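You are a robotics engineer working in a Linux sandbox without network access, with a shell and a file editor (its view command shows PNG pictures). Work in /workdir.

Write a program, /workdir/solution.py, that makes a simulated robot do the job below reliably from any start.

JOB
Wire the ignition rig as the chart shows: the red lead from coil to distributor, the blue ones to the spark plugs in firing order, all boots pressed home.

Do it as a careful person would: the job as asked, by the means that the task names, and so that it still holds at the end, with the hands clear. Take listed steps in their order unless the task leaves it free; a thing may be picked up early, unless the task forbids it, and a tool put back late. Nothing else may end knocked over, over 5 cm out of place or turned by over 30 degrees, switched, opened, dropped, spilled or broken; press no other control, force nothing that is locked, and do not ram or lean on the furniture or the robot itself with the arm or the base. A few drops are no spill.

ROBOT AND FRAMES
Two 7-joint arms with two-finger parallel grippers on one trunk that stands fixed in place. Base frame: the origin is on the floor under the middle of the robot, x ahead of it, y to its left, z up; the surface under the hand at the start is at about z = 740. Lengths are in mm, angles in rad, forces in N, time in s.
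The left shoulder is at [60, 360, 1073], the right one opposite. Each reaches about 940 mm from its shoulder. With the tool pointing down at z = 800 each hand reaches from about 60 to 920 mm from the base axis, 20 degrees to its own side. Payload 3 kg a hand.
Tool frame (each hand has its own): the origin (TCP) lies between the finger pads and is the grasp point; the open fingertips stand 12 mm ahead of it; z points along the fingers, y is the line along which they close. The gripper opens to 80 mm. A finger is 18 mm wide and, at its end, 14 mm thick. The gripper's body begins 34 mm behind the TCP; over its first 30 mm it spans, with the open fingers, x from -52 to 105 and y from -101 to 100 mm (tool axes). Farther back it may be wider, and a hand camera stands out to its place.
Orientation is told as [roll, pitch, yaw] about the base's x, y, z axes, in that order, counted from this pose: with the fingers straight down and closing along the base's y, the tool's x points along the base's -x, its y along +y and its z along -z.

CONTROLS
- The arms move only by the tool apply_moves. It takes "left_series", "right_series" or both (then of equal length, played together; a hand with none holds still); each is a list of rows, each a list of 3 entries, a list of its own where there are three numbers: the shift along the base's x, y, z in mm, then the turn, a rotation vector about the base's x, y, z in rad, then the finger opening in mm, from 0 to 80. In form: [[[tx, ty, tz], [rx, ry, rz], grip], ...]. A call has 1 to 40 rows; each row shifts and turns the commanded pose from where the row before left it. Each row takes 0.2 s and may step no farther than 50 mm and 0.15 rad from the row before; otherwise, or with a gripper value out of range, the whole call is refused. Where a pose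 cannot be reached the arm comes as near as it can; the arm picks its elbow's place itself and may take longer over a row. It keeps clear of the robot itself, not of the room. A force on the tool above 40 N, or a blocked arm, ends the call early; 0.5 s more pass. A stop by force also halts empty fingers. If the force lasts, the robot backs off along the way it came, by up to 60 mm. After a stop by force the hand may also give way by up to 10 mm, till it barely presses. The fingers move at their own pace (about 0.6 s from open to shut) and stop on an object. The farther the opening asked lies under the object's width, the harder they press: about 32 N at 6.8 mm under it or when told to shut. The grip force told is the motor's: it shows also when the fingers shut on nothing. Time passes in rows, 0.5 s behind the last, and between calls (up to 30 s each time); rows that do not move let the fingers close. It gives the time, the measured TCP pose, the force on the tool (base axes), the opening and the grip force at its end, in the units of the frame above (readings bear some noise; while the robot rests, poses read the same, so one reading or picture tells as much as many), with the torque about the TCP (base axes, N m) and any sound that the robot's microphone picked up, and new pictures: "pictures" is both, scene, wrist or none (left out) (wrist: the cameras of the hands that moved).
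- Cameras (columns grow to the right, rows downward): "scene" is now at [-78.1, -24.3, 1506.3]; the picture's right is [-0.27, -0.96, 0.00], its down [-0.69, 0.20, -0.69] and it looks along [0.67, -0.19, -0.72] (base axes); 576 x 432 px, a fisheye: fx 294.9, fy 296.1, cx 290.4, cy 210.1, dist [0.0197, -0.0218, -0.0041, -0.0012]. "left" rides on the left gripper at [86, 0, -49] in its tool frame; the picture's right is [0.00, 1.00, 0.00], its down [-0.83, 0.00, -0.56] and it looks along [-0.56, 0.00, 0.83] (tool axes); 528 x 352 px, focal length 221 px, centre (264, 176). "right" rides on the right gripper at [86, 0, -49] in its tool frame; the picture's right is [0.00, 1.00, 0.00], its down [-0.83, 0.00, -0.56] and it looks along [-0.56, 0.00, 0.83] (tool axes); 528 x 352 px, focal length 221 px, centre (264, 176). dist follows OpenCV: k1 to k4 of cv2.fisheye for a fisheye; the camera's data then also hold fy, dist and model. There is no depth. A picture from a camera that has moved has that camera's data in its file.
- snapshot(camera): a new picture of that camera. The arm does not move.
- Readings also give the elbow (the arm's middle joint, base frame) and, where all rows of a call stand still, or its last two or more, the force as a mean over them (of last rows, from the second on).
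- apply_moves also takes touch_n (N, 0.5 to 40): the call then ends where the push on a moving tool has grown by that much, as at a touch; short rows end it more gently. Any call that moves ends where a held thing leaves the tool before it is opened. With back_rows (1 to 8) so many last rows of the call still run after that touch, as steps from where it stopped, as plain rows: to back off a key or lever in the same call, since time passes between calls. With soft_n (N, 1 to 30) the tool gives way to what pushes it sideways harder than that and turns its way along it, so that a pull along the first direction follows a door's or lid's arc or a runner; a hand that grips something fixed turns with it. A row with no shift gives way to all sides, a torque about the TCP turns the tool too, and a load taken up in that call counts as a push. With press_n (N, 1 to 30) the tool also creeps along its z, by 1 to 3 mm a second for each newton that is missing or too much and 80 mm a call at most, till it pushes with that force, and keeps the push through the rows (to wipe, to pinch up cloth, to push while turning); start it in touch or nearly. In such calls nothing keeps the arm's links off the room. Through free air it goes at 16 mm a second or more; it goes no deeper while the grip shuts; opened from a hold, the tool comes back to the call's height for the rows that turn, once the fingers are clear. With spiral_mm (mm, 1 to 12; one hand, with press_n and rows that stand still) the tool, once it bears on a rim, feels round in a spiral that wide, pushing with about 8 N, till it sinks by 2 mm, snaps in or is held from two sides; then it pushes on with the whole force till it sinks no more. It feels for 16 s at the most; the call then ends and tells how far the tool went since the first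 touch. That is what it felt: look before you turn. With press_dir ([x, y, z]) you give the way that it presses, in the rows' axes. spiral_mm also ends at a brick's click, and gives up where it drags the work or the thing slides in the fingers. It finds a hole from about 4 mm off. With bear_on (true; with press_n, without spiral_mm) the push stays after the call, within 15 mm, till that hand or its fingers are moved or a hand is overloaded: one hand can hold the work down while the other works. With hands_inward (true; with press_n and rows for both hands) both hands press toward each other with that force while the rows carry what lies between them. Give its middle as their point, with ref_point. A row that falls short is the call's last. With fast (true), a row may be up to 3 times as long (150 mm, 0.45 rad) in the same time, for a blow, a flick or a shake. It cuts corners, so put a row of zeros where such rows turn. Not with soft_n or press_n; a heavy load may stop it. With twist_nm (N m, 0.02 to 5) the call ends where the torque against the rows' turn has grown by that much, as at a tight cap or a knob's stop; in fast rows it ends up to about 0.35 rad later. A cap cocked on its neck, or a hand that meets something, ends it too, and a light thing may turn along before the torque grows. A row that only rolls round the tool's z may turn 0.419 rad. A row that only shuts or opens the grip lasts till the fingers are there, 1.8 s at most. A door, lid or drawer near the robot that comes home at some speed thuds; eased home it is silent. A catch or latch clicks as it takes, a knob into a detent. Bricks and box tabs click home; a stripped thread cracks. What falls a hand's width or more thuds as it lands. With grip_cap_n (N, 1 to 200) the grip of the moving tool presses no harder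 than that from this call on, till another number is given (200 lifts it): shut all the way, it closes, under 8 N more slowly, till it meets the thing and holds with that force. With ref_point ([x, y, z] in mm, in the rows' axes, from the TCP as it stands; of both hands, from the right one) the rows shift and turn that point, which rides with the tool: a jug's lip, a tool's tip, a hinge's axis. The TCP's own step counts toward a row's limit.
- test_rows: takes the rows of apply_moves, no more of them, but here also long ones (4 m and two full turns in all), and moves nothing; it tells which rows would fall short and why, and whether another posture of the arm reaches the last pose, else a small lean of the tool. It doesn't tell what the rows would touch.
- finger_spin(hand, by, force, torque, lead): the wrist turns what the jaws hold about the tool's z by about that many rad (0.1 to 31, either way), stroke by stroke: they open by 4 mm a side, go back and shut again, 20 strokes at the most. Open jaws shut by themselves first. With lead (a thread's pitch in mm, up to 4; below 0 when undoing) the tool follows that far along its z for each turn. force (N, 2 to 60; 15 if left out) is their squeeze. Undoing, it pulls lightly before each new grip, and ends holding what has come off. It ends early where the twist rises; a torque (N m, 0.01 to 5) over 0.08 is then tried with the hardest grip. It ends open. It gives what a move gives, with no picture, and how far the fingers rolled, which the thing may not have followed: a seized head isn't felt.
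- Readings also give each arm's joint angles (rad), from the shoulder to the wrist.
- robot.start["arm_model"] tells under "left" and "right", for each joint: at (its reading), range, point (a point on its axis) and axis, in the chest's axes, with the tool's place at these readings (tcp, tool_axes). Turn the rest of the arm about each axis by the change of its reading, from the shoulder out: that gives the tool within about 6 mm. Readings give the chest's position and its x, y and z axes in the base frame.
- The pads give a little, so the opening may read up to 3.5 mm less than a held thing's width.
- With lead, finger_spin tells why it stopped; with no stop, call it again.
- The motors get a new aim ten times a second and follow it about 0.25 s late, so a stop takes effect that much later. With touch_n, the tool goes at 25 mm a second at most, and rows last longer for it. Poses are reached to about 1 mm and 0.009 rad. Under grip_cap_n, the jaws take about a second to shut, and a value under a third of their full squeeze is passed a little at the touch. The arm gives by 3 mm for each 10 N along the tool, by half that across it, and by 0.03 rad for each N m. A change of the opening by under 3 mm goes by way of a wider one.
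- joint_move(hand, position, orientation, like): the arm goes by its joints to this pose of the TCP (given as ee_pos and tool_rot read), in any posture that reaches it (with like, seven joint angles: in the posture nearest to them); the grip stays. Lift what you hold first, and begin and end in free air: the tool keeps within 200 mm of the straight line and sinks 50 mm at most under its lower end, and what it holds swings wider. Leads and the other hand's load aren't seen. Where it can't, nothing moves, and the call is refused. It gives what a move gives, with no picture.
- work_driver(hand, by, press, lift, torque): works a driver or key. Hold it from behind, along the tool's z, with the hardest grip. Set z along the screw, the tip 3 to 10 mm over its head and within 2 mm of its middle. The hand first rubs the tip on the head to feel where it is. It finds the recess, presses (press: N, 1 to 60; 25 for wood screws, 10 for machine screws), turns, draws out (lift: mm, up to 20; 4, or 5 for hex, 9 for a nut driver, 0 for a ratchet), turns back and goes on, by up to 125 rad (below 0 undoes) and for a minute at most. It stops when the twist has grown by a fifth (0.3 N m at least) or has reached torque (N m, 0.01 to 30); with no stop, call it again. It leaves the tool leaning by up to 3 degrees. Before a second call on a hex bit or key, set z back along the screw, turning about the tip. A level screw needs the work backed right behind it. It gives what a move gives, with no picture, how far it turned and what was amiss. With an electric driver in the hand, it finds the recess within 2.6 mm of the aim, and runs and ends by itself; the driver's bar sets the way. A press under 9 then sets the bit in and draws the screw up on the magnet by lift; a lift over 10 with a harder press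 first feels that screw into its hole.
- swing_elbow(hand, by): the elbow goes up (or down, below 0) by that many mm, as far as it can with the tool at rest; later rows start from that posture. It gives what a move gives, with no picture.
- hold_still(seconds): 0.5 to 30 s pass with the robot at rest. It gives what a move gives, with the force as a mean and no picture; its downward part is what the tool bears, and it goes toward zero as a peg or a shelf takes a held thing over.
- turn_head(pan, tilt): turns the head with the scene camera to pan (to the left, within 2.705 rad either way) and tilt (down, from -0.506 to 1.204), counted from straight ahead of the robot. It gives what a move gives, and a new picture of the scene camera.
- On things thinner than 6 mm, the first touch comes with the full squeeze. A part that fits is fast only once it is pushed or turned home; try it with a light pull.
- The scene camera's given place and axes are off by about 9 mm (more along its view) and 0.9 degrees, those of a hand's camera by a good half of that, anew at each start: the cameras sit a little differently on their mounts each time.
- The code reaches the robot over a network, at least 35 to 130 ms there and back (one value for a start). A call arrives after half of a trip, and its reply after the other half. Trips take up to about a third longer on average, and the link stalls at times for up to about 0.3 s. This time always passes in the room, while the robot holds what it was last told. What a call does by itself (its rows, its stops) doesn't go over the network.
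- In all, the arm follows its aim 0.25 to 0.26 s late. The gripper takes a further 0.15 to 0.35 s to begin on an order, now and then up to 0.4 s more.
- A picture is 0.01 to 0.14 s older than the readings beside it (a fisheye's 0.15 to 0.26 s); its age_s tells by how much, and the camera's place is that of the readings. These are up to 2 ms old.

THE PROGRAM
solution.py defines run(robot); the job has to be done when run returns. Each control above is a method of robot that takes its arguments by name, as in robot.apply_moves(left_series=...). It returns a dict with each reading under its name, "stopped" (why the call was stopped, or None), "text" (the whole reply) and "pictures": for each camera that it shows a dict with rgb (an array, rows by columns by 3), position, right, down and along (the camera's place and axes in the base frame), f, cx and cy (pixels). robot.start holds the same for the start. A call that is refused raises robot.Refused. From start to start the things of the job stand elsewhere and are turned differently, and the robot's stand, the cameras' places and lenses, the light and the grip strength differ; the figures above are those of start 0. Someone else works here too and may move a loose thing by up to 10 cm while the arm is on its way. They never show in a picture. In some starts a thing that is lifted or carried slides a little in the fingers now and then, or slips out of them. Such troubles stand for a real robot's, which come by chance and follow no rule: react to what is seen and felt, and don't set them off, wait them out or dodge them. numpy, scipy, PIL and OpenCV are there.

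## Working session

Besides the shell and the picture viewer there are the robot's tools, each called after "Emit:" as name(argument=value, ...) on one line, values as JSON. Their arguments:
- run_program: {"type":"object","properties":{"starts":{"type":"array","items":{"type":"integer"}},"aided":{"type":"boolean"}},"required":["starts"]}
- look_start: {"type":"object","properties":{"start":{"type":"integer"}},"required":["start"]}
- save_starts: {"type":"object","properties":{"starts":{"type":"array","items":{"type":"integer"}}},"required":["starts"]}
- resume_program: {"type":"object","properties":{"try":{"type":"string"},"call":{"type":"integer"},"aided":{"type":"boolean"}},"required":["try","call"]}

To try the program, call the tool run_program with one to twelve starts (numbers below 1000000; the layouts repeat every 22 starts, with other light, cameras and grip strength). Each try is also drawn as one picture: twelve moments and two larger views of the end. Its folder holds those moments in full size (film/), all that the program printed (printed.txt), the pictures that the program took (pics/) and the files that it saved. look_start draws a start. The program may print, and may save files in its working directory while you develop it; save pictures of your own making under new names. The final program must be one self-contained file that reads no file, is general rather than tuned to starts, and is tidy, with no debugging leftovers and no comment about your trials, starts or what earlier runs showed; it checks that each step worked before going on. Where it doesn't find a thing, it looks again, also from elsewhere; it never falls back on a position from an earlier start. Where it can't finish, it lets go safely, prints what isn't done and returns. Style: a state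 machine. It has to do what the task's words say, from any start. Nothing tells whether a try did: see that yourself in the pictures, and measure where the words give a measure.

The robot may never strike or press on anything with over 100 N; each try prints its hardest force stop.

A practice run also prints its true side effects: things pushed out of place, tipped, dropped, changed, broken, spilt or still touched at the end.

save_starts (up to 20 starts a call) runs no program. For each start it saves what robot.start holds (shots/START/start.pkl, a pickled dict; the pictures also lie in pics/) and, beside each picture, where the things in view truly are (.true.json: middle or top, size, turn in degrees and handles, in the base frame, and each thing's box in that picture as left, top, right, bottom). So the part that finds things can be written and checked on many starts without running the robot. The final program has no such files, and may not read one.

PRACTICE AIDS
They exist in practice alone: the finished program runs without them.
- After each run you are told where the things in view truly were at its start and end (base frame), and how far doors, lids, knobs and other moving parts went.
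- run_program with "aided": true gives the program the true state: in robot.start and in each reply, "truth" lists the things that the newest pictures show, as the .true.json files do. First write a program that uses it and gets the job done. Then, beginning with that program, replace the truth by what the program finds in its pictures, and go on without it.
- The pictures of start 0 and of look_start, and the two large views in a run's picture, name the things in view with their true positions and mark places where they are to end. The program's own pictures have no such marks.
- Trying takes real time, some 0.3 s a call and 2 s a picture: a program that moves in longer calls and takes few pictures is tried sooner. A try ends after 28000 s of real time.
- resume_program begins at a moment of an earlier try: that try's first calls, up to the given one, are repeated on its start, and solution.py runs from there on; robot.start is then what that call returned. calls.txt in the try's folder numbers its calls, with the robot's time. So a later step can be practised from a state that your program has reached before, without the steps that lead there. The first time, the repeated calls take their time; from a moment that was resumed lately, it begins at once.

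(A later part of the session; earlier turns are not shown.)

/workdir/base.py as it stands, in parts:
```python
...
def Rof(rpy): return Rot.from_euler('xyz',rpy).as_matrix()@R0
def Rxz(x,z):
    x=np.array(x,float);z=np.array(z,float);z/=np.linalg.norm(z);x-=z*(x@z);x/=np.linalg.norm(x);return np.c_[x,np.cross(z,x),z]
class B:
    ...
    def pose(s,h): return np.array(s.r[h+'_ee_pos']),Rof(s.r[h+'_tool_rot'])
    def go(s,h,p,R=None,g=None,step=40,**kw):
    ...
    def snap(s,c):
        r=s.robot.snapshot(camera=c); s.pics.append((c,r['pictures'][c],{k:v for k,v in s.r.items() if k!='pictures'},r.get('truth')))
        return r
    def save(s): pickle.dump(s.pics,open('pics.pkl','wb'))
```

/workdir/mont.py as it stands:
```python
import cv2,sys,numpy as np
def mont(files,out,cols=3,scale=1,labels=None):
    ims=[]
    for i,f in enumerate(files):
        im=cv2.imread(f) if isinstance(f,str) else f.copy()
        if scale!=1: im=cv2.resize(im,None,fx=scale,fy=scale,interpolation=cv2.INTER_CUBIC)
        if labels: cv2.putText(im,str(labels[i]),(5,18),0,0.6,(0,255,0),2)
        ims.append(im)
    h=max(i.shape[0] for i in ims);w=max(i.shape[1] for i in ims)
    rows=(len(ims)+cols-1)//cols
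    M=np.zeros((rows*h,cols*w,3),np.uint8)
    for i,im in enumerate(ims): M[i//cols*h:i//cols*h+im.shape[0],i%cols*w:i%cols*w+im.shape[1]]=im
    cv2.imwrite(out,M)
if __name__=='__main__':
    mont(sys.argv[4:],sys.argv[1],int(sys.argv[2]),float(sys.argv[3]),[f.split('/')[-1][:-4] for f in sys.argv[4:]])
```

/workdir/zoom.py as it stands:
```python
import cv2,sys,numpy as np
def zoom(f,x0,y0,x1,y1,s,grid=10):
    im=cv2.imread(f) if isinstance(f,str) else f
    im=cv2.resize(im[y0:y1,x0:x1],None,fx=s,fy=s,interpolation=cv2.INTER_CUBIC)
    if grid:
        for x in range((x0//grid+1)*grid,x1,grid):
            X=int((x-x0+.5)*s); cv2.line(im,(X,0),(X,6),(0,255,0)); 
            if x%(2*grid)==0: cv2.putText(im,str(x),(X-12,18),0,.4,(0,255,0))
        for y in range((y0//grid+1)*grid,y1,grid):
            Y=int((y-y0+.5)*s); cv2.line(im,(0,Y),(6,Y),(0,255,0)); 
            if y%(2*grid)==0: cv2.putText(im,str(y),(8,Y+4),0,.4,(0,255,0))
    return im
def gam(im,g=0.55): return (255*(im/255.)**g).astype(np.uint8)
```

View /workdir/v/a.png

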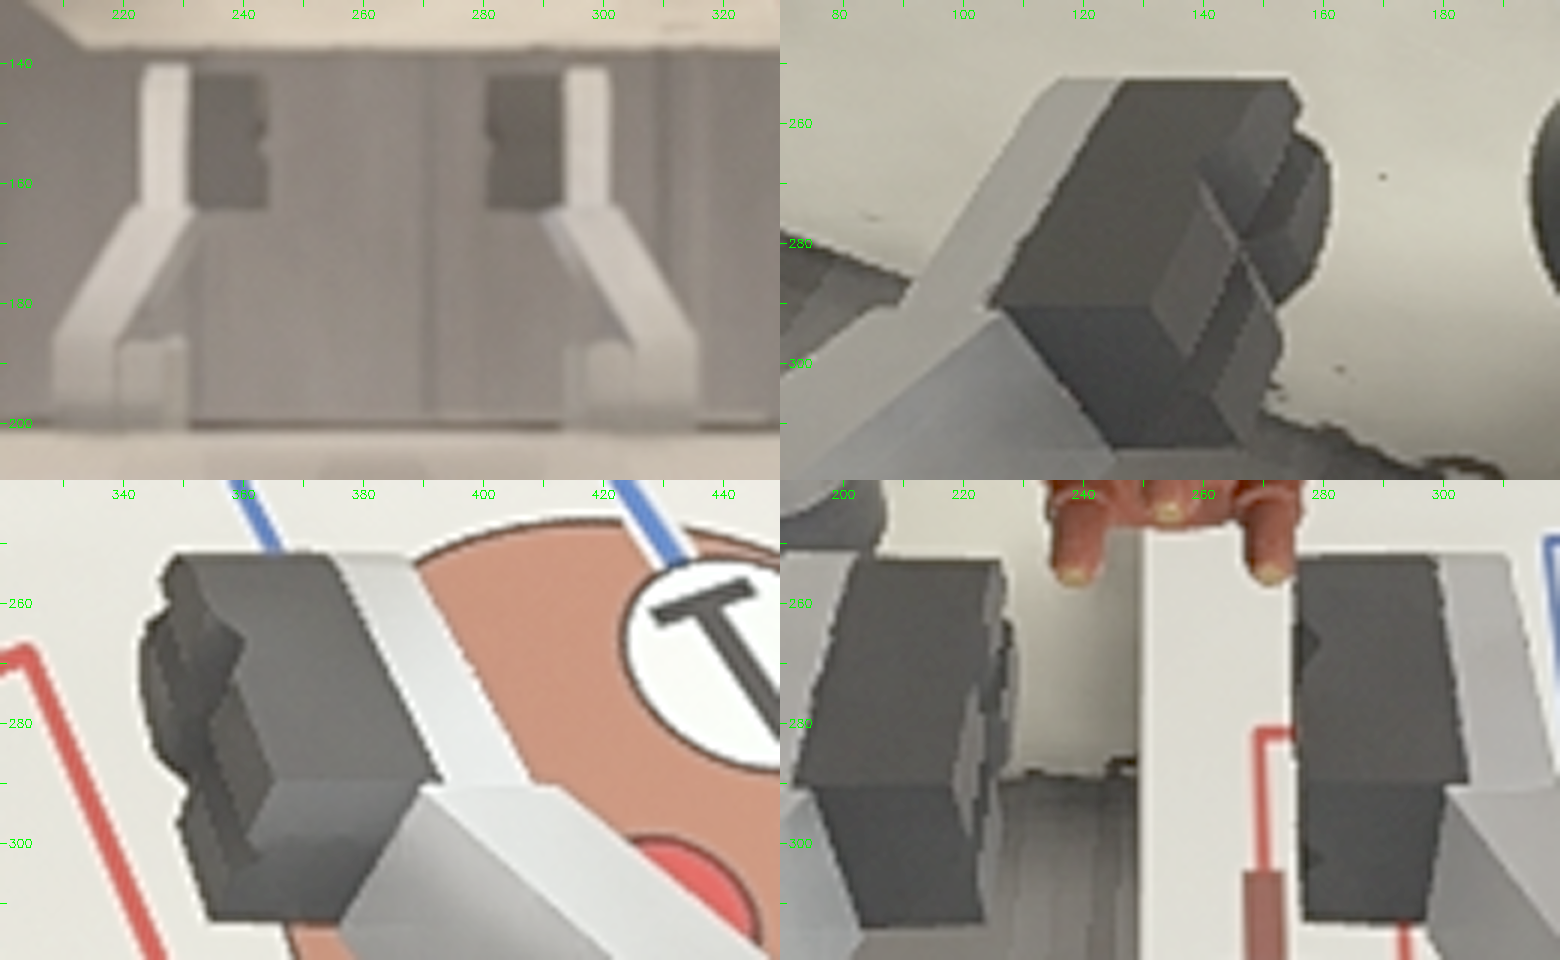

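```bash
cd /workdir; cat > tri.py <<'E'
import numpy as np, pickle, cv2
from base import *
from scipy.optimize import least_squares
P=pickle.load(open('runs/004_start0/pics.pkl','rb'))[1:]
ids=[5,7,10,12,14,17,19,21,24,26,28,31,33,36,38,40]
V={i:p for i,p in zip(ids,P)}
off={5:(898,0),7:(0,598),10:(898,598),12:(0,1196),14:(898,1196),17:(0,0),19:(898,0),21:(0,598),24:(898,598),28:(0,0),31:(898,0),33:(0,598),36:(898,598),38:(0,1196),40:(898,1196)}
O={5:dict(T2=(1286,283),T1=(1362,283),C=(1324,313),T4=(1293,343),T3=(1360,343),K=(1161,217),B2=(1287,200),B1=(1371,200),P4=(1520,194),P3=(1584,194),P2=(1650,194)),
7:dict(T2=(365,866),T1=(468,865),C=(418,907),T4=(377,946),T3=(467,945),K=(211,782),B2=(375,766),B1=(479,765),E4=(570,833),P4=(676,747),P3=(763,747),P2=(849,746)),
10:dict(T2=(1270,780),T1=(1363,779),C=(1318,828),T4=(1274,873),T3=(1362,872),K=(1142,757),E4=(1458,832)),
12:dict(T2=(339,1577),T1=(465,1576),C=(409,1602),T4=(364,1622),T3=(464,1621),K=(143,1413),B2=(352,1373),B1=(482,1372),E4=(584,1441),P4=(732,1388),P3=(842,1388)),
14:dict(T2=(1409,1560),T1=(1480,1597),C=(1414,1603),T4=(1353,1611),T3=(1421,1641),K=(1264,1367),B2=(1384,1426),B1=(1458,1475)),
17:dict(K=(208,370),P4=(497,149),P3=(581,90),P2=(682,19),B1=(377,245)),
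19:dict(T2=(1630,394),T1=(1769,392),C=(1665,435),T4=(1586,468),T3=(1695,467),K=(1342,254),B2=(1496,228),B1=(1616,226)),
21:dict(K=(538,952),B2=(600,985)),24:dict(K=(1332,936),B2=(1508,893),B1=(1642,891)),
28:dict(P4=(324,220),P3=(401,220),P2=(478,219),P1=(555,219),B1=(201,222)),
31:dict(P4=(1134,279),P3=(1258,279),P2=(1383,278),P1=(1507,277),B1=(966,270)),
33:dict(P4=(389,921),P3=(494,973),P2=(581,1016),B1=(130,764),E4=(268,934)),
36:dict(P1=(1354,934),P2=(1255,986),P3=(1177,1030)),38:dict(B2=(231,1588),B1=(365,1587),E4=(494,1645),P3=(716,1628),P2=(832,1627))}
names=sorted({k for o in O.values() for k in o})
def proj(i,X,c):
    p=V[i][1]; R=np.c_[p['right'],p['down'],p['along']]
    q=Rot.from_rotvec(c[:3]).apply((X-p['position'])@R)+c[3:6]
    return (p['f']+c[6])*q[...,:2]/q[...,2:]+[p['cx']-.5,p['cy']-.5]
def res(x):
    r=[]
    for i,o in O.items():
        for k,uv in o.items():
            j=names.index(k); r+=list(proj(i,x[7+3*j:10+3*j],x)-((np.array(uv)-off[i]+.5)/1.7-.5))
    return np.array(r)
s=least_squares(res,np.r_[np.zeros(7),np.tile([700,-150,800],len(names))],loss='soft_l1',f_scale=.5)
CAL=s.x[:7]; PT={k:s.x[7+3*j:10+3*j] for j,k in enumerate(names)}
if __name__=='__main__':
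    print(s.x[:7].round(4),np.std(s.fun))
    for k in names: print(k,PT[k].round(1))
    for i in ids[:5]:
        c,p,r=V[i]; R=Rof(r['right_tool_rot']); print(((p['position']-r['right_ee_pos'])@R).round(2),(p['along']@R).round(4),(p['right']@R).round(4),p['f'])
E
python3 tri.py; python3 -c "
import pickle,numpy as np
from base import *
for s in range(6):
    d=pickle.load(open(f'shots/{s}/start.pkl','rb'))
    for h in ['left','right']:
        p=d['pictures'][h];R=Rof(d[h+'_tool_rot']);print(s,((p['position']-d[h+'_ee_pos'])@R).round(2),(p['along']@R).round(4),(p['right']@R).round(4),p['f'],p['cx'])
"
```

```text
[ 0.011   0.0102 -0.0072 -6.5338  0.592  -4.2013  0.5296] 0.5569312812606887
B1 [ 623.5 -175.4  748.3]
B2 [ 623.3 -243.2  748.9]
C [ 657.3 -209.2  858.4]
E4 [ 674.9 -107.6  747.7]
K [ 619.2 -329.6  786. ]
P1 [607.   65.9 784.4]
P2 [606.8  19.8 784.9]
P3 [607.  -26.4 785.2]
P4 [606.6 -72.4 785.4]
T1 [ 634.  -186.6  859.4]
T2 [ 634.6 -231.3  858.5]
T3 [ 680.3 -186.4  858.2]
T4 [ 679.9 -231.4  858.9]
[ 85.8    0.47 -49.6 ] [-0.5605 -0.0009  0.8282] [-2.e-04  1.e+00  1.e-03] 220.8
[ 85.51   0.53 -49.43] [-5.603e-01  3.000e-04  8.284e-01] [1.6e-03 1.0e+00 7.0e-04] 220.8
[ 85.84   0.73 -49.75] [-5.593e-01 -7.000e-04  8.290e-01] [8.0e-04 1.0e+00 1.4e-03] 220.8
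[ 85.39   0.39 -49.33] [-5.607e-01  3.000e-04  8.280e-01] [0.0021 1.     0.0011] 220.8
[ 85.2    0.33 -49.7 ] [-5.595e-01  5.000e-04  8.288e-01] [-1.e-04  1.e+00 -8.e-04] 220.8
0 [ 85.9   0.2 -49.8] [-5.603e-01  3.000e-04  8.283e-01] [1.6e-03 1.0e+00 7.0e-04] 220.8 264.0
0 [ 85.4   0.8 -49.5] [-5.603e-01  1.000e-04  8.283e-01] [0.0018 1.     0.0011] 220.8 264.0
1 [ 86.    0.  -49.5] [-5.621e-01  1.000e-04  8.270e-01] [-4.e-04  1.e+00 -4.e-04] 220.8 264.0
1 [ 85.2  -0.1 -49.8] [-5.623e-01  3.000e-04  8.269e-01] [-6.e-04  1.e+00 -8.e-04] 220.8 264.0
2 [ 85.8   0.  -49.9] [-5.622e-01  3.000e-04  8.270e-01] [-3.e-04  1.e+00 -5.e-04] 220.8 264.0
2 [ 86.5   0.1 -49.8] [-5.619e-01  2.000e-04  8.272e-01] [-3.e-04  1.e+00 -3.e-04] 220.8 264.0
3 [ 87.    0.1 -49. ] [-5.623e-01  1.000e-04  8.269e-01] [1.5e-03 1.0e+00 9.0e-04] 220.8 264.0
3 [ 85.5  -0.3 -49.4] [-5.622e-01  4.000e-04  8.270e-01] [1.3e-03 1.0e+00 3.0e-04] 220.8 264.0
4 [ 85.8   0.1 -49.5] [-5.623e-01  3.000e-04  8.269e-01] [8.e-04 1.e+00 2.e-04] 220.8 264.0
4 [ 86.8  -0.5 -49.6] [-5.622e-01  1.000e-04  8.269e-01] [6.e-04 1.e+00 2.e-04] 220.8 264.0
5 [ 8.61e+01  7.00e-02 -5.00e+01] [-5.629e-01 -5.000e-04  8.265e-01] [6.e-04 1.e+00 1.e-03] 220.8 264.0
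5 [ 85.2  -0.7 -49.5] [-5.630e-01  6.000e-04  8.264e-01] [0.0026 1.     0.0011] 220.8 264.0
```

```bash
cd /workdir; cat > ov.py <<'E'
from tri import *
from zoom import *; from mont import mont
import sys
def circ(o,a,s,r,n=40):
    u=np.cross(a,[0,1,0.01]);u/=np.linalg.norm(u);v=np.cross(a,u);t=np.linspace(0,2*np.pi,n)[:,None]
    return o+s*a+r*(np.cos(t)*u+np.sin(t)*v)
def view(i,o,a,prof,half=40,S=6):
    c=proj(i,o+a*np.mean([p[0] for p in prof]),CAL); x0=int(np.clip(c[0]-half,0,528-2*half));y0=int(np.clip(c[1]-half,0,352-2*half))
    im=gam(zoom(V[i][1]['rgb'][...,::-1].copy(),x0,y0,x0+2*half,y0+2*half,S,0),.7)
    for s,r in prof:
        q=(proj(i,circ(o,a,s,r),CAL)-[x0,y0]+.5)*S-.5
        cv2.polylines(im,[np.int32(q*16)],True,(0,255,255),1,cv2.LINE_AA,4)
    return im
if __name__=='__main__':
    e=np.radians(float(sys.argv[1])); a=np.array([np.cos(e),0,-np.sin(e)])
    pl=[(0,3),(6,3),(10,5.2),(32,5.2),(36,8),(46,9)]
    e=np.radians(float(sys.argv[2])); k=np.array([np.cos(e),0,-np.sin(e)])
    co=[(0,3.5),(4,6),(20,6),(25,8),(35,27),(130,27)]
    to=[(0,3.5),(4,6),(20,6),(20,8),(26,8)]; z=np.array([0,0,-1.])
    mont([view(i,PT['P4'],a,pl) for i in (33,12,17)]+[view(i,PT['K'],k,co,80,3) for i in (21,10,12)]+[view(19,PT['T1'],z,to),view(12,PT['C'],z,to+[(26,36),(36,43),(70,43)],80,3),view(19,PT['C'],z,to+[(26,36),(36,43),(70,43)],120,2)],'v/a.png',3)
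E
python3 ov.py 0 0
```

```text
(no output)
```

View /workdir/v/a.png

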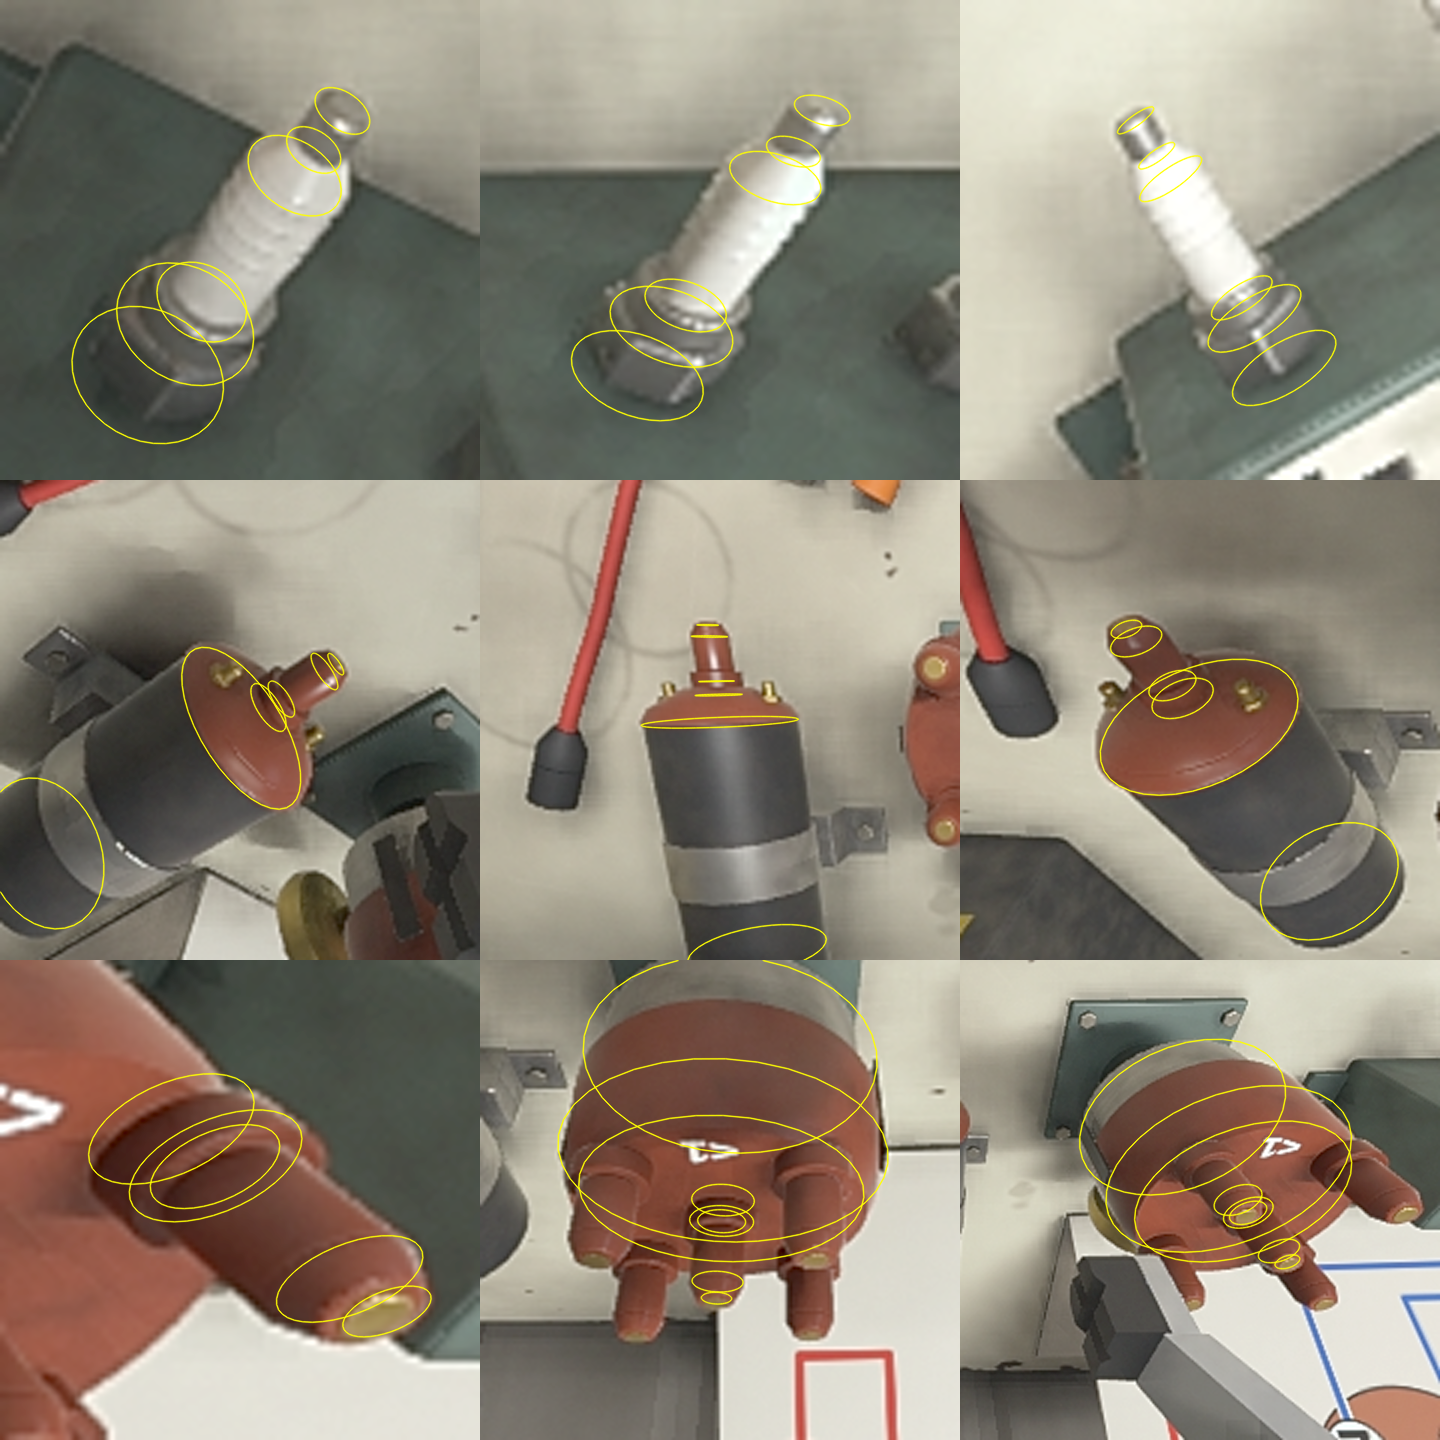

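```bash
cd /workdir; cat >> base.py <<'E'
    def fine(s,h,p,R,n=3):
        for i in range(n):
            s.go(h,p,R)
            if np.linalg.norm(s.pose(h)[0]-p)<0.5: break
    def rows(s,h,rows,**kw):
        s.r=s.robot.apply_moves(**{h+'_series':[[list(map(float,r)),[0,0,0],s.g[h]] for r in rows]},**kw)
        extra=[l for l in s.r['text'].split('\n') if not l.startswith(('left','right','chest','head'))]
        print(h,'rows',kw,'->',s.r[h+'_ee_pos'],s.r[h+'_tool_rot'],'F',s.r[h+'_force'],s.r[h+'_wrist_torque'],'w',s.r[h+'_width'],s.r[h+'_grip_force'],extra)
    def boot(s,near,name='boot',cam='scene'):
        T=s.snap(cam)['truth']
        t=min([t for t in T if name in t['name']],key=lambda t:np.linalg.norm(np.array(t['centre'])-near))
        print('   truth',t['name'],t['centre'],t['yaw'],t['tilt'])
        y=np.radians(t['yaw']+90); d=np.array([np.cos(y),np.sin(y),0])
        return np.array(t['centre']),d*np.sign(d[0])
Z=np.array([0,0,1.])
def Rgrip(d,up,al,flip):
    d=np.array(d,float);up=np.array(up,float)
    z=np.sin(al)*d-np.cos(al)*up
    return Rxz(d if flip else -d,z)
def hv(deg): return np.array([np.cos(np.radians(deg)),np.sin(np.radians(deg)),0])
RIG=dict(C=[657.3,-209.0,858.6],K=[619.2,-329.6,785.5],P1=[607,65.9,785],P2=[607,19.8,785],P3=[607,-26.4,785],P4=[607,-72.4,785],T1=[634.6,-186.4,858.6],T2=[634.6,-231.6,858.6],T3=[680,-186.4,858.6],T4=[680,-231.6,858.6])
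RIG={k:np.array(v) for k,v in RIG.items()}
E
cat base.py - > solution.py <<'E'
def run(robot):
    b=B(robot); X=hv(0); h='right'
    b.go('left',[500,130,1050],[0,0,0])
    b.go('left',[560,20,1000],[0,0,-1.2])
    b.go('left',[560,20,900],[0,-0.7,-1.2])
    def pick(near,al,flip,name='boot'):
        c,d=b.boot(near,name,'left'); R=Rgrip(d,Z,al,flip)
        p=np.r_[c[:2],740+12*np.cos(al)+9*np.sin(al)+1]
        b.go(h,p+60*Z,R,34); b.go(h,p+20*Z,R); b.snap(h); b.fine(h,p,R,2)
        b.g[h]=0; b.rows(h,[[0,0,0]]); b.go(h,p+45*Z,R); b.snap(h)
        c2,_=b.boot(p+45*Z,name,'left'); pp,RR=b.pose(h); off=(c2-pp)@RR; print('in hand',off,(c-p)@R)
        return (c-p)@R
    def insert(tip,d,R,off,half):
        p=tip-d*(half+5)-R@off
        b.fine(h,p,R); b.snap(h); b.boot(p,'boot','left')
        for i in range(14):
            b.rows(h,[d*1.5]*2+[d*0]*2)
            if np.array(b.r[h+'_force'])@d<-28: break
        b.snap(h); b.boot(p,'boot','left')
        b.rows(h,[-d*1.5]*2+[d*0]*2)
        b.g[h]=30; b.rows(h,[[0,0,0]]); b.boot(p,'boot','left')
        b.go(h,b.pose(h)[0]-R[:,2]*50)
    off=pick([676,-426,749],0,0)
    R=Rgrip(X,[0,-np.sin(.4),np.cos(.4)],0,0)
    b.go(h,[570,-400,800],R); b.go(h,[570,-330,790],R)
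    insert(RIG['K'],X,R,off,18)
    b.go(h,[560,-450,900],[0,0,0]); b.go(h,[560,-450,900],[0,0,1.5]);
    off=pick([649,-486,749],.6,1)
    b.go(h,[560,-400,900],Rgrip(hv(10),Z,.6,1))
    R=Rgrip(-Z,hv(-90),.6,1)
    b.go(h,[620,-300,930],R); b.go(h,RIG['C']+50*Z,R)
    insert(RIG['C'],-Z,R,off,18)
    print(b.r['right_joint angles'])
    b.save()
E
```

```text
(no output)
```

Emit:
run_program(starts=[0], aided=true)

```text
start 0: the program ran to its end; ended at 86 s after 70 calls; force stops 3, the hardest at 40 N; side effects: none; picture: runs/006_start0/film.png
truly, at the start (base frame, mm): blue ignition lead middle [499.0, 115.0, 744.0]; black tower boot middle [635.0, 128.0, 749.0], turned -71.0 degrees; orange plug boot middle [608.0, 188.0, 748.0], turned -71.0 degrees; blue ignition lead middle [431.0, 33.0, 747.0]; black tower boot middle [559.0, 16.0, 755.0], turned 72.0 degrees; orange plug boot middle [554.0, 37.0, 750.0], turned 103.0 degrees; blue ignition lead middle [429.0, -164.0, 746.0]; black tower boot middle [564.0, -164.0, 749.0], turned -77.0 degrees; orange plug boot middle [547.0, -114.0, 748.0], turned -81.0 degrees; blue ignition lead middle [424.0, -233.0, 746.0]; black tower boot middle [543.0, -297.0, 749.0], turned -106.0 degrees; orange plug boot middle [546.0, -263.0, 749.0], turned -118.0 degrees; red ignition lead middle [544.0, -403.0, 744.0]; black tower boot middle [649.0, -486.0, 749.0], turned -114.0 degrees; black tower boot middle [676.0, -426.0, 749.0], turned -114.0 degrees; wiring chart middle [853.0, -12.0, 873.0], turned -88.0 degrees
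truly, at the end (base frame, mm): blue ignition lead middle [499.0, 115.0, 744.0]; black tower boot middle [635.0, 128.0, 749.0], turned -71.0 degrees; orange plug boot middle [608.0, 188.0, 748.0], turned -71.0 degrees; blue ignition lead middle [431.0, 33.0, 747.0]; black tower boot middle [559.0, 16.0, 755.0], turned 72.0 degrees; orange plug boot middle [554.0, 37.0, 750.0], turned 103.0 degrees; blue ignition lead middle [429.0, -164.0, 746.0]; black tower boot middle [564.0, -164.0, 749.0], turned -77.0 degrees; orange plug boot middle [547.0, -114.0, 748.0], turned -81.0 degrees; blue ignition lead middle [424.0, -233.0, 746.0]; black tower boot middle [543.0, -295.0, 749.0], turned -105.0 degrees; orange plug boot middle [546.0, -263.0, 749.0], turned -118.0 degrees; red ignition lead middle [749.0, -186.0, 921.0]; black tower boot middle [657.0, -209.0, 861.0], turned -180.0 degrees; black tower boot middle [734.0, -192.0, 760.0], turned -175.0 degrees; wiring chart middle [853.0, -12.0, 873.0], turned -88.0 degrees
 881.6] -> [656.9, -216.9, 881.9] [0.003, -0.97, 1.574] F [0.5, -0.5, -0.7] w 18.4 None None
   truth black tower boot [657.0, -210.0, 882.0] -180.0 1
right rows {} -> [657.9, -216.1, 879.4] [0.003, -0.97, 1.574] F [0.6, 0.2, -0.6] [0.0, 0.05, -0.05] w 18.4 31.7 ['time_s: 68.8', 'stops so far: 3, the hardest at 40 N']
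right rows {} -> [657.8, -216.2, 875.7] [0.003, -0.97, 1.574] F [0.5, 0.4, 0.0] [0.0, 0.04, -0.01] w 18.4 31.7 ['time_s: 70.2', 'stops so far: 3, the hardest at 40 N']
right rows {} -> [658.2, -217.3, 873.1] [0.003, -0.97, 1.574] F [-0.6, -0.4, 0.7] [-0.03, 0.04, -0.02] w 18.4 32.7 ['time_s: 71.5', 'stops so far: 3, the hardest at 40 N']
right rows {} -> [657.2, -216.8, 870.3] [0.007, -0.971, 1.573] F [-3.2, -0.2, 2.7] [0.03, 0.06, 0.02] w 18.4 31.3 ['time_s: 72.9', 'stops so far: 3, the hardest at 40 N']
right rows {} -> [657.3, -216.8, 867.1] [0.01, -0.97, 1.571] F [-5.2, -0.8, 2.7] [0.0, 0.17, 0.02] w 18.4 31.9 ['time_s: 74.2', 'stops so far: 3, the hardest at 40 N']
right rows {} -> [657.3, -216.7, 865.2] [0.007, -0.972, 1.573] F [-4.3, -0.5, 8.2] [0.07, 0.09, 0.06] w 18.4 31.6 ['time_s: 75.6', 'stops so far: 3, the hardest at 40 N']
right rows {} -> [657.1, -216.5, 864.5] [0.007, -0.972, 1.573] F [-4.8, -0.5, 11.4] [0.03, 0.16, 0.05] w 18.4 32.1 ['time_s: 77.0', 'stops so far: 3, the hardest at 40 N']
right rows {} -> [657.1, -216.5, 863.0] [0.008, -0.96, 1.572] F [-6.9, 0.8, 12.7] [-0.32, 0.2, -0.01] w 18.4 31.6 ['time_s: 78.3', 'stops so far: 3, the hardest at 40 N']
right rows {} -> [657.1, -216.2, 861.9] [0.005, -0.949, 1.576] F [-7.2, -2.3, 19.7] [-0.33, 0.46, -0.29] w 18.4 32.3 ['time_s: 79.7', 'heard: snap', 'stops so far: 3, the hardest at 40 N']
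right rows {} -> [657.1, -216.2, 861.8] [0.005, -0.951, 1.574] F [-7.6, 2.2, 29.2] [-2.12, 0.54, 0.04] w 18.4 31.7 ['time_s: 81.1', 'stops so far: 3, the hardest at 40 N']
   truth black tower boot [657.0, -209.0, 861.0] -180.0 2
right rows {} -> [657.1, -216.2, 861.8] [0.005, -0.949, 1.576] F [-7.3, -0.8, 16.8] [-0.36, 0.49, -0.38] w 18.4 32.2 ['time_s: 82.6', 'stops so far: 3, the hardest at 40 N']
right rows {} -> [657.1, -216.3, 861.8] [0.007, -0.948, 1.575] F [1.1, -0.4, -1.4] [0.0, -0.04, 0.0] w 30.2 0.1 ['time_s: 84.6', 'stops so far: 3, the hardest at 40 N']
   truth black tower boot [657.0, -209.0, 861.0] -180.0 2
right [ 657.1 -257.6  890. ] -> [658.5, -257.8, 884.2] [-0.007, -0.976, 1.578] F [-1.0, 0.0, 0.7] w 30.2 None None
[-1.11, 1.126, 1.176, 2.007, -0.049, 0.709, -1.705]
```

```bash
cd /workdir; d=$(ls -d runs/*/ | tail -1); cut -c1-210 $d/printed.txt | sed 's/None None//; s/^right //'
```

```text
left [ 500  130 1050] -> [499.9, 126.3, 1051.9] [0.0, 0.0, 0.002] F [0.9, 1.2, 0.1] w 80.3 
left [ 560   20 1000] -> [561.5, 22.6, 1000.0] [0.003, 0.0, -1.203] F [0.5, 0.4, -0.3] w 80.3 
left [560  20 900] -> [560.9, 20.1, 898.7] [-0.002, -0.7, -1.202] F [0.3, 0.3, 0.4] w 80.3 
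   truth black tower boot [676.0, -426.0, 749.0] -114.0 90
[ 676. -426.  813.] -> [673.1, -426.2, 813.1] [-0.002, 0.002, -0.419] F [-0.2, 0.5, 0.0] w 33.7 
[ 676. -426.  773.] -> [676.6, -426.8, 774.7] [0.012, 0.0, -0.417] F [-0.6, -0.1, 5.1] w 33.7 
[ 676. -426.  753.] -> [679.9, -425.4, 771.2] [0.059, -0.014, -0.396] F [0.3, 0.8, 0.0] w 33.7 stopped in row 3 (right hand): the force on the tool passed its limit at 40 N (the readings are from after th
[ 676. -426.  753.] -> [681.6, -429.6, 770.2] [0.045, -0.017, -0.414] F [-1.9, -2.8, 2.3] w 33.7 stopped in row 2 (right hand): the force on the tool passed its limit at 40 N (the readings are from after 
rows {} -> [681.6, -429.9, 770.6] [0.042, -0.019, -0.414] F [-0.3, -1.6, 0.8] [0.13, -0.05, 0.02] w 0.0 25.4 ['time_s: 15.1', 'stops so far: 2, the hardest at 40 N']
[ 676. -426.  798.] -> [677.1, -425.0, 799.3] [-0.005, 0.0, -0.419] F [0.8, -0.5, 0.9] w 0.0 
   truth black tower boot [676.0, -426.0, 749.0] -114.0 90
in hand [ 0.59799871 -1.10951216 50.30617636] [0. 0. 4.]
[ 570 -400  800] -> [568.5, -402.8, 800.6] [0.396, -0.005, -0.002] F [0.2, 0.2, -1.2] w 0.0 
[ 570 -330  790] -> [570.9, -329.5, 787.5] [0.398, 0.004, -0.002] F [-0.5, -0.3, -0.3] w 0.0 
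[ 596.2 -331.2  789.2] -> [596.1, -332.0, 789.4] [0.407, 0.002, -0.002] F [0.3, 0.2, 0.0] w 0.0 
[ 596.2 -331.2  789.2] -> [596.9, -330.9, 789.9] [0.4, -0.004, 0.004] F [0.0, 0.4, 0.3] w 0.0 
[ 596.2 -331.2  789.2] -> [595.8, -330.7, 789.0] [0.4, -0.004, 0.004] F [-0.5, -0.8, -0.1] w 0.0 
   truth black tower boot [543.0, -297.0, 749.0] -106.0 90
rows {} -> [598.5, -329.3, 789.7] [0.4, -0.004, 0.004] F [0.2, -0.1, -0.6] [-0.03, 0.02, 0.02] w 0.0 24.8 ['time_s: 24.7', 'stops so far: 2, the hardest at 40 N']
rows {} -> [602.1, -329.4, 789.6] [0.4, -0.004, 0.004] F [0.6, -0.2, 0.0] [-0.01, -0.01, 0.01] w 0.0 24.6 ['time_s: 26.1', 'stops so far: 2, the hardest at 40 N']
rows {} -> [605.0, -329.6, 788.6] [0.4, -0.004, 0.004] F [0.1, 0.7, -0.3] [-0.01, -0.03, 0.0] w 0.0 25.8 ['time_s: 27.5', 'stops so far: 2, the hardest at 40 N']
rows {} -> [607.6, -329.5, 788.9] [0.4, -0.004, 0.004] F [-0.2, -0.7, 0.1] [-0.02, 0.02, 0.01] w 0.0 25.4 ['time_s: 28.8', 'stops so far: 2, the hardest at 40 N']
rows {} -> [609.1, -329.8, 789.1] [0.401, -0.002, 0.004] F [-9.6, -1.6, 4.8] [-0.03, -0.01, -0.01] w 0.0 24.8 ['time_s: 30.2', 'stops so far: 2, the hardest at 40 N']
rows {} -> [609.1, -329.8, 789.1] [0.401, 0.003, 0.003] F [-16.4, -2.6, 6.6] [0.0, -0.03, -0.01] w 0.0 25.1 ['time_s: 31.6', 'stops so far: 2, the hardest at 40 N']
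rows {} -> [609.1, -329.8, 789.1] [0.402, 0.007, 0.004] F [-25.2, -4.1, 9.1] [-0.06, -0.05, -0.03] w 0.0 25.5 ['time_s: 32.9', 'stops so far: 2, the hardest at 40 N']
rows {} -> [609.1, -329.8, 789.2] [0.401, 0.011, 0.005] F [-33.4, -3.0, 12.1] [-0.1, -0.09, -0.02] w 0.0 25.3 ['time_s: 34.3', 'stops so far: 2, the hardest at 40 N']
   truth black tower boot [543.0, -297.0, 749.0] -106.0 90
rows {} -> [609.1, -329.8, 789.1] [0.403, 0.005, 0.005] F [-25.0, -2.1, 11.8] [-0.05, -0.08, -0.06] w 0.0 25.2 ['time_s: 35.8', 'stops so far: 2, the hardest at 40 N']
rows {} -> [609.2, -329.9, 789.2] [0.401, 0.005, 0.003] F [0.1, -0.4, 0.7] [0.05, -0.02, -0.01] w 30.2 0.1 ['time_s: 37.8', 'stops so far: 2, the hardest at 40 N']
   truth black tower boot [543.0, -297.0, 749.0] -106.0 90
[ 609.2 -349.4  835.3] -> [615.6, -348.4, 835.2] [0.402, 0.002, 0.002] F [0.3, 0.6, -0.4] w 30.2 
[ 560 -450  900] -> [561.3, -449.6, 899.1] [-0.004, 0.002, -0.003] F [0.3, -0.2, 0.7] w 30.2 
[ 560 -450  900] -> [559.4, -450.2, 900.3] [0.0, -0.002, 1.497] F [0.9, -0.3, -0.2] w 30.2 
   truth black tower boot [649.0, -486.0, 749.0] -114.0 90
[ 649. -486.  816.] -> [649.9, -486.6, 816.9] [0.0, 0.601, 2.728] F [0.1, 0.3, -0.2] w 34.0 
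[ 649. -486.  776.] -> [648.7, -485.2, 774.8] [0.0, 0.599, 2.719] F [0.3, -0.2, -0.5] w 34.0 
[ 649. -486.  756.] -> [647.5, -486.1, 755.3] [0.0, 0.599, 2.719] F [0.0, 0.4, 1.0] w 34.0 stopped in row 3 (right hand): the force on the tool passed its limit at 40 N (the readings are from after the st
[ 649. -486.  756.] -> [648.6, -485.6, 756.1] [0.0, 0.599, 2.719] F [0.3, -1.0, -0.7] w 34.0 
rows {} -> [648.6, -485.6, 756.1] [0.0, 0.599, 2.719] F [0.8, 0.8, -0.3] [0.02, 0.02, -0.01] w 18.4 32.1 ['time_s: 52.9', 'stops so far: 3, the hardest at 40 N']
[ 649. -486.  801.] -> [649.0, -486.1, 801.7] [0.0, 0.599, 2.728] F [0.0, 0.1, -0.9] w 18.4 
   truth black tower boot [649.0, -486.0, 794.0] -114.0 90
in hand [-4.37458284 -0.09156828  6.33676891] [-3.94448483  0.          5.76563749]
[ 560 -400  900] -> [559.8, -400.1, 899.5] [0.003, 0.597, -2.97] F [0.2, -0.2, -0.2] w 18.4 
[ 620 -300  930] -> [620.3, -300.2, 929.8] [-0.007, -0.971, 1.578] F [0.5, 1.1, -0.7] w 18.4 
[ 657.3 -209.   908.6] -> [655.6, -209.0, 907.8] [0.0, -0.972, 1.567] F [-1.1, 0.2, -1.5] w 18.4 
[ 657.3 -216.   881.6] -> [657.8, -214.2, 881.4] [0.002, -0.968, 1.568] F [0.8, 1.0, -1.0] w 18.4 
[ 657.3 -216.   881.6] -> [658.2, -216.4, 882.2] [0.002, -0.97, 1.567] F [-0.5, 0.1, -0.9] w 18.4 
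[ 657.3 -216.   881.6] -> [656.9, -216.9, 881.9] [0.003, -0.97, 1.574] F [0.5, -0.5, -0.7] w 18.4 
   truth black tower boot [657.0, -210.0, 882.0] -180.0 1
rows {} -> [657.9, -216.1, 879.4] [0.003, -0.97, 1.574] F [0.6, 0.2, -0.6] [0.0, 0.05, -0.05] w 18.4 31.7 ['time_s: 68.8', 'stops so far: 3, the hardest at 40 N']
rows {} -> [657.8, -216.2, 875.7] [0.003, -0.97, 1.574] F [0.5, 0.4, 0.0] [0.0, 0.04, -0.01] w 18.4 31.7 ['time_s: 70.2', 'stops so far: 3, the hardest at 40 N']
rows {} -> [658.2, -217.3, 873.1] [0.003, -0.97, 1.574] F [-0.6, -0.4, 0.7] [-0.03, 0.04, -0.02] w 18.4 32.7 ['time_s: 71.5', 'stops so far: 3, the hardest at 40 N']
rows {} -> [657.2, -216.8, 870.3] [0.007, -0.971, 1.573] F [-3.2, -0.2, 2.7] [0.03, 0.06, 0.02] w 18.4 31.3 ['time_s: 72.9', 'stops so far: 3, the hardest at 40 N']
rows {} -> [657.3, -216.8, 867.1] [0.01, -0.97, 1.571] F [-5.2, -0.8, 2.7] [0.0, 0.17, 0.02] w 18.4 31.9 ['time_s: 74.2', 'stops so far: 3, the hardest at 40 N']
rows {} -> [657.3, -216.7, 865.2] [0.007, -0.972, 1.573] F [-4.3, -0.5, 8.2] [0.07, 0.09, 0.06] w 18.4 31.6 ['time_s: 75.6', 'stops so far: 3, the hardest at 40 N']
rows {} -> [657.1, -216.5, 864.5] [0.007, -0.972, 1.573] F [-4.8, -0.5, 11.4] [0.03, 0.16, 0.05] w 18.4 32.1 ['time_s: 77.0', 'stops so far: 3, the hardest at 40 N']
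rows {} -> [657.1, -216.5, 863.0] [0.008, -0.96, 1.572] F [-6.9, 0.8, 12.7] [-0.32, 0.2, -0.01] w 18.4 31.6 ['time_s: 78.3', 'stops so far: 3, the hardest at 40 N']
rows {} -> [657.1, -216.2, 861.9] [0.005, -0.949, 1.576] F [-7.2, -2.3, 19.7] [-0.33, 0.46, -0.29] w 18.4 32.3 ['time_s: 79.7', 'heard: snap', 'stops so far: 3, the hardest at 40 N']
rows {} -> [657.1, -216.2, 861.8] [0.005, -0.951, 1.574] F [-7.6, 2.2, 29.2] [-2.12, 0.54, 0.04] w 18.4 31.7 ['time_s: 81.1', 'stops so far: 3, the hardest at 40 N']
   truth black tower boot [657.0, -209.0, 861.0] -180.0 2
rows {} -> [657.1, -216.2, 861.8] [0.005, -0.949, 1.576] F [-7.3, -0.8, 16.8] [-0.36, 0.49, -0.38] w 18.4 32.2 ['time_s: 82.6', 'stops so far: 3, the hardest at 40 N']
rows {} -> [657.1, -216.3, 861.8] [0.007, -0.948, 1.575] F [1.1, -0.4, -1.4] [0.0, -0.04, 0.0] w 30.2 0.1 ['time_s: 84.6', 'stops so far: 3, the hardest at 40 N']
   truth black tower boot [657.0, -209.0, 861.0] -180.0 2
[ 657.1 -257.6  890. ] -> [658.5, -257.8, 884.2] [-0.007, -0.976, 1.578] F [-1.0, 0.0, 0.7] w 30.2 
[-1.11, 1.126, 1.176, 2.007, -0.049, 0.709, -1.705]
```

View /workdir/runs/006_start0/film.png

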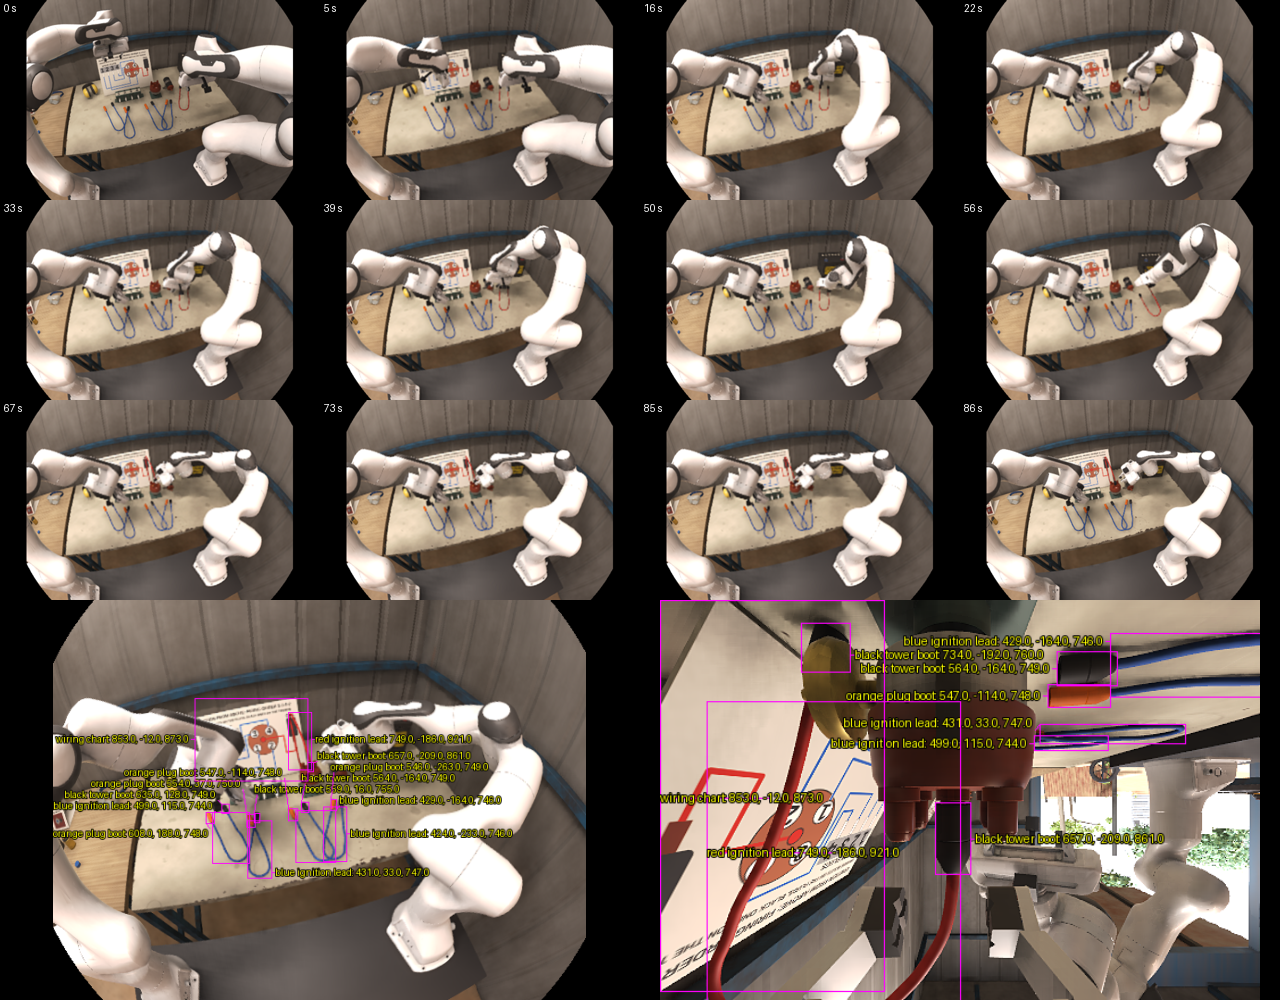

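```bash
cd /workdir; d=runs/006_start0; python3 mont.py v/a.png 3 1 $(ls $d/pics/*right.png | tail -n 4) $(ls $d/pics/*left.png | tail -n 3 | head -2); ls $d/film
```

```text
00_0s.png
01_5s.png
02_16s.png
03_22s.png
04_33s.png
05_39s.png
06_50s.png
07_56s.png
08_67s.png
09_73s.png
10_85s.png
11_86s.png
```

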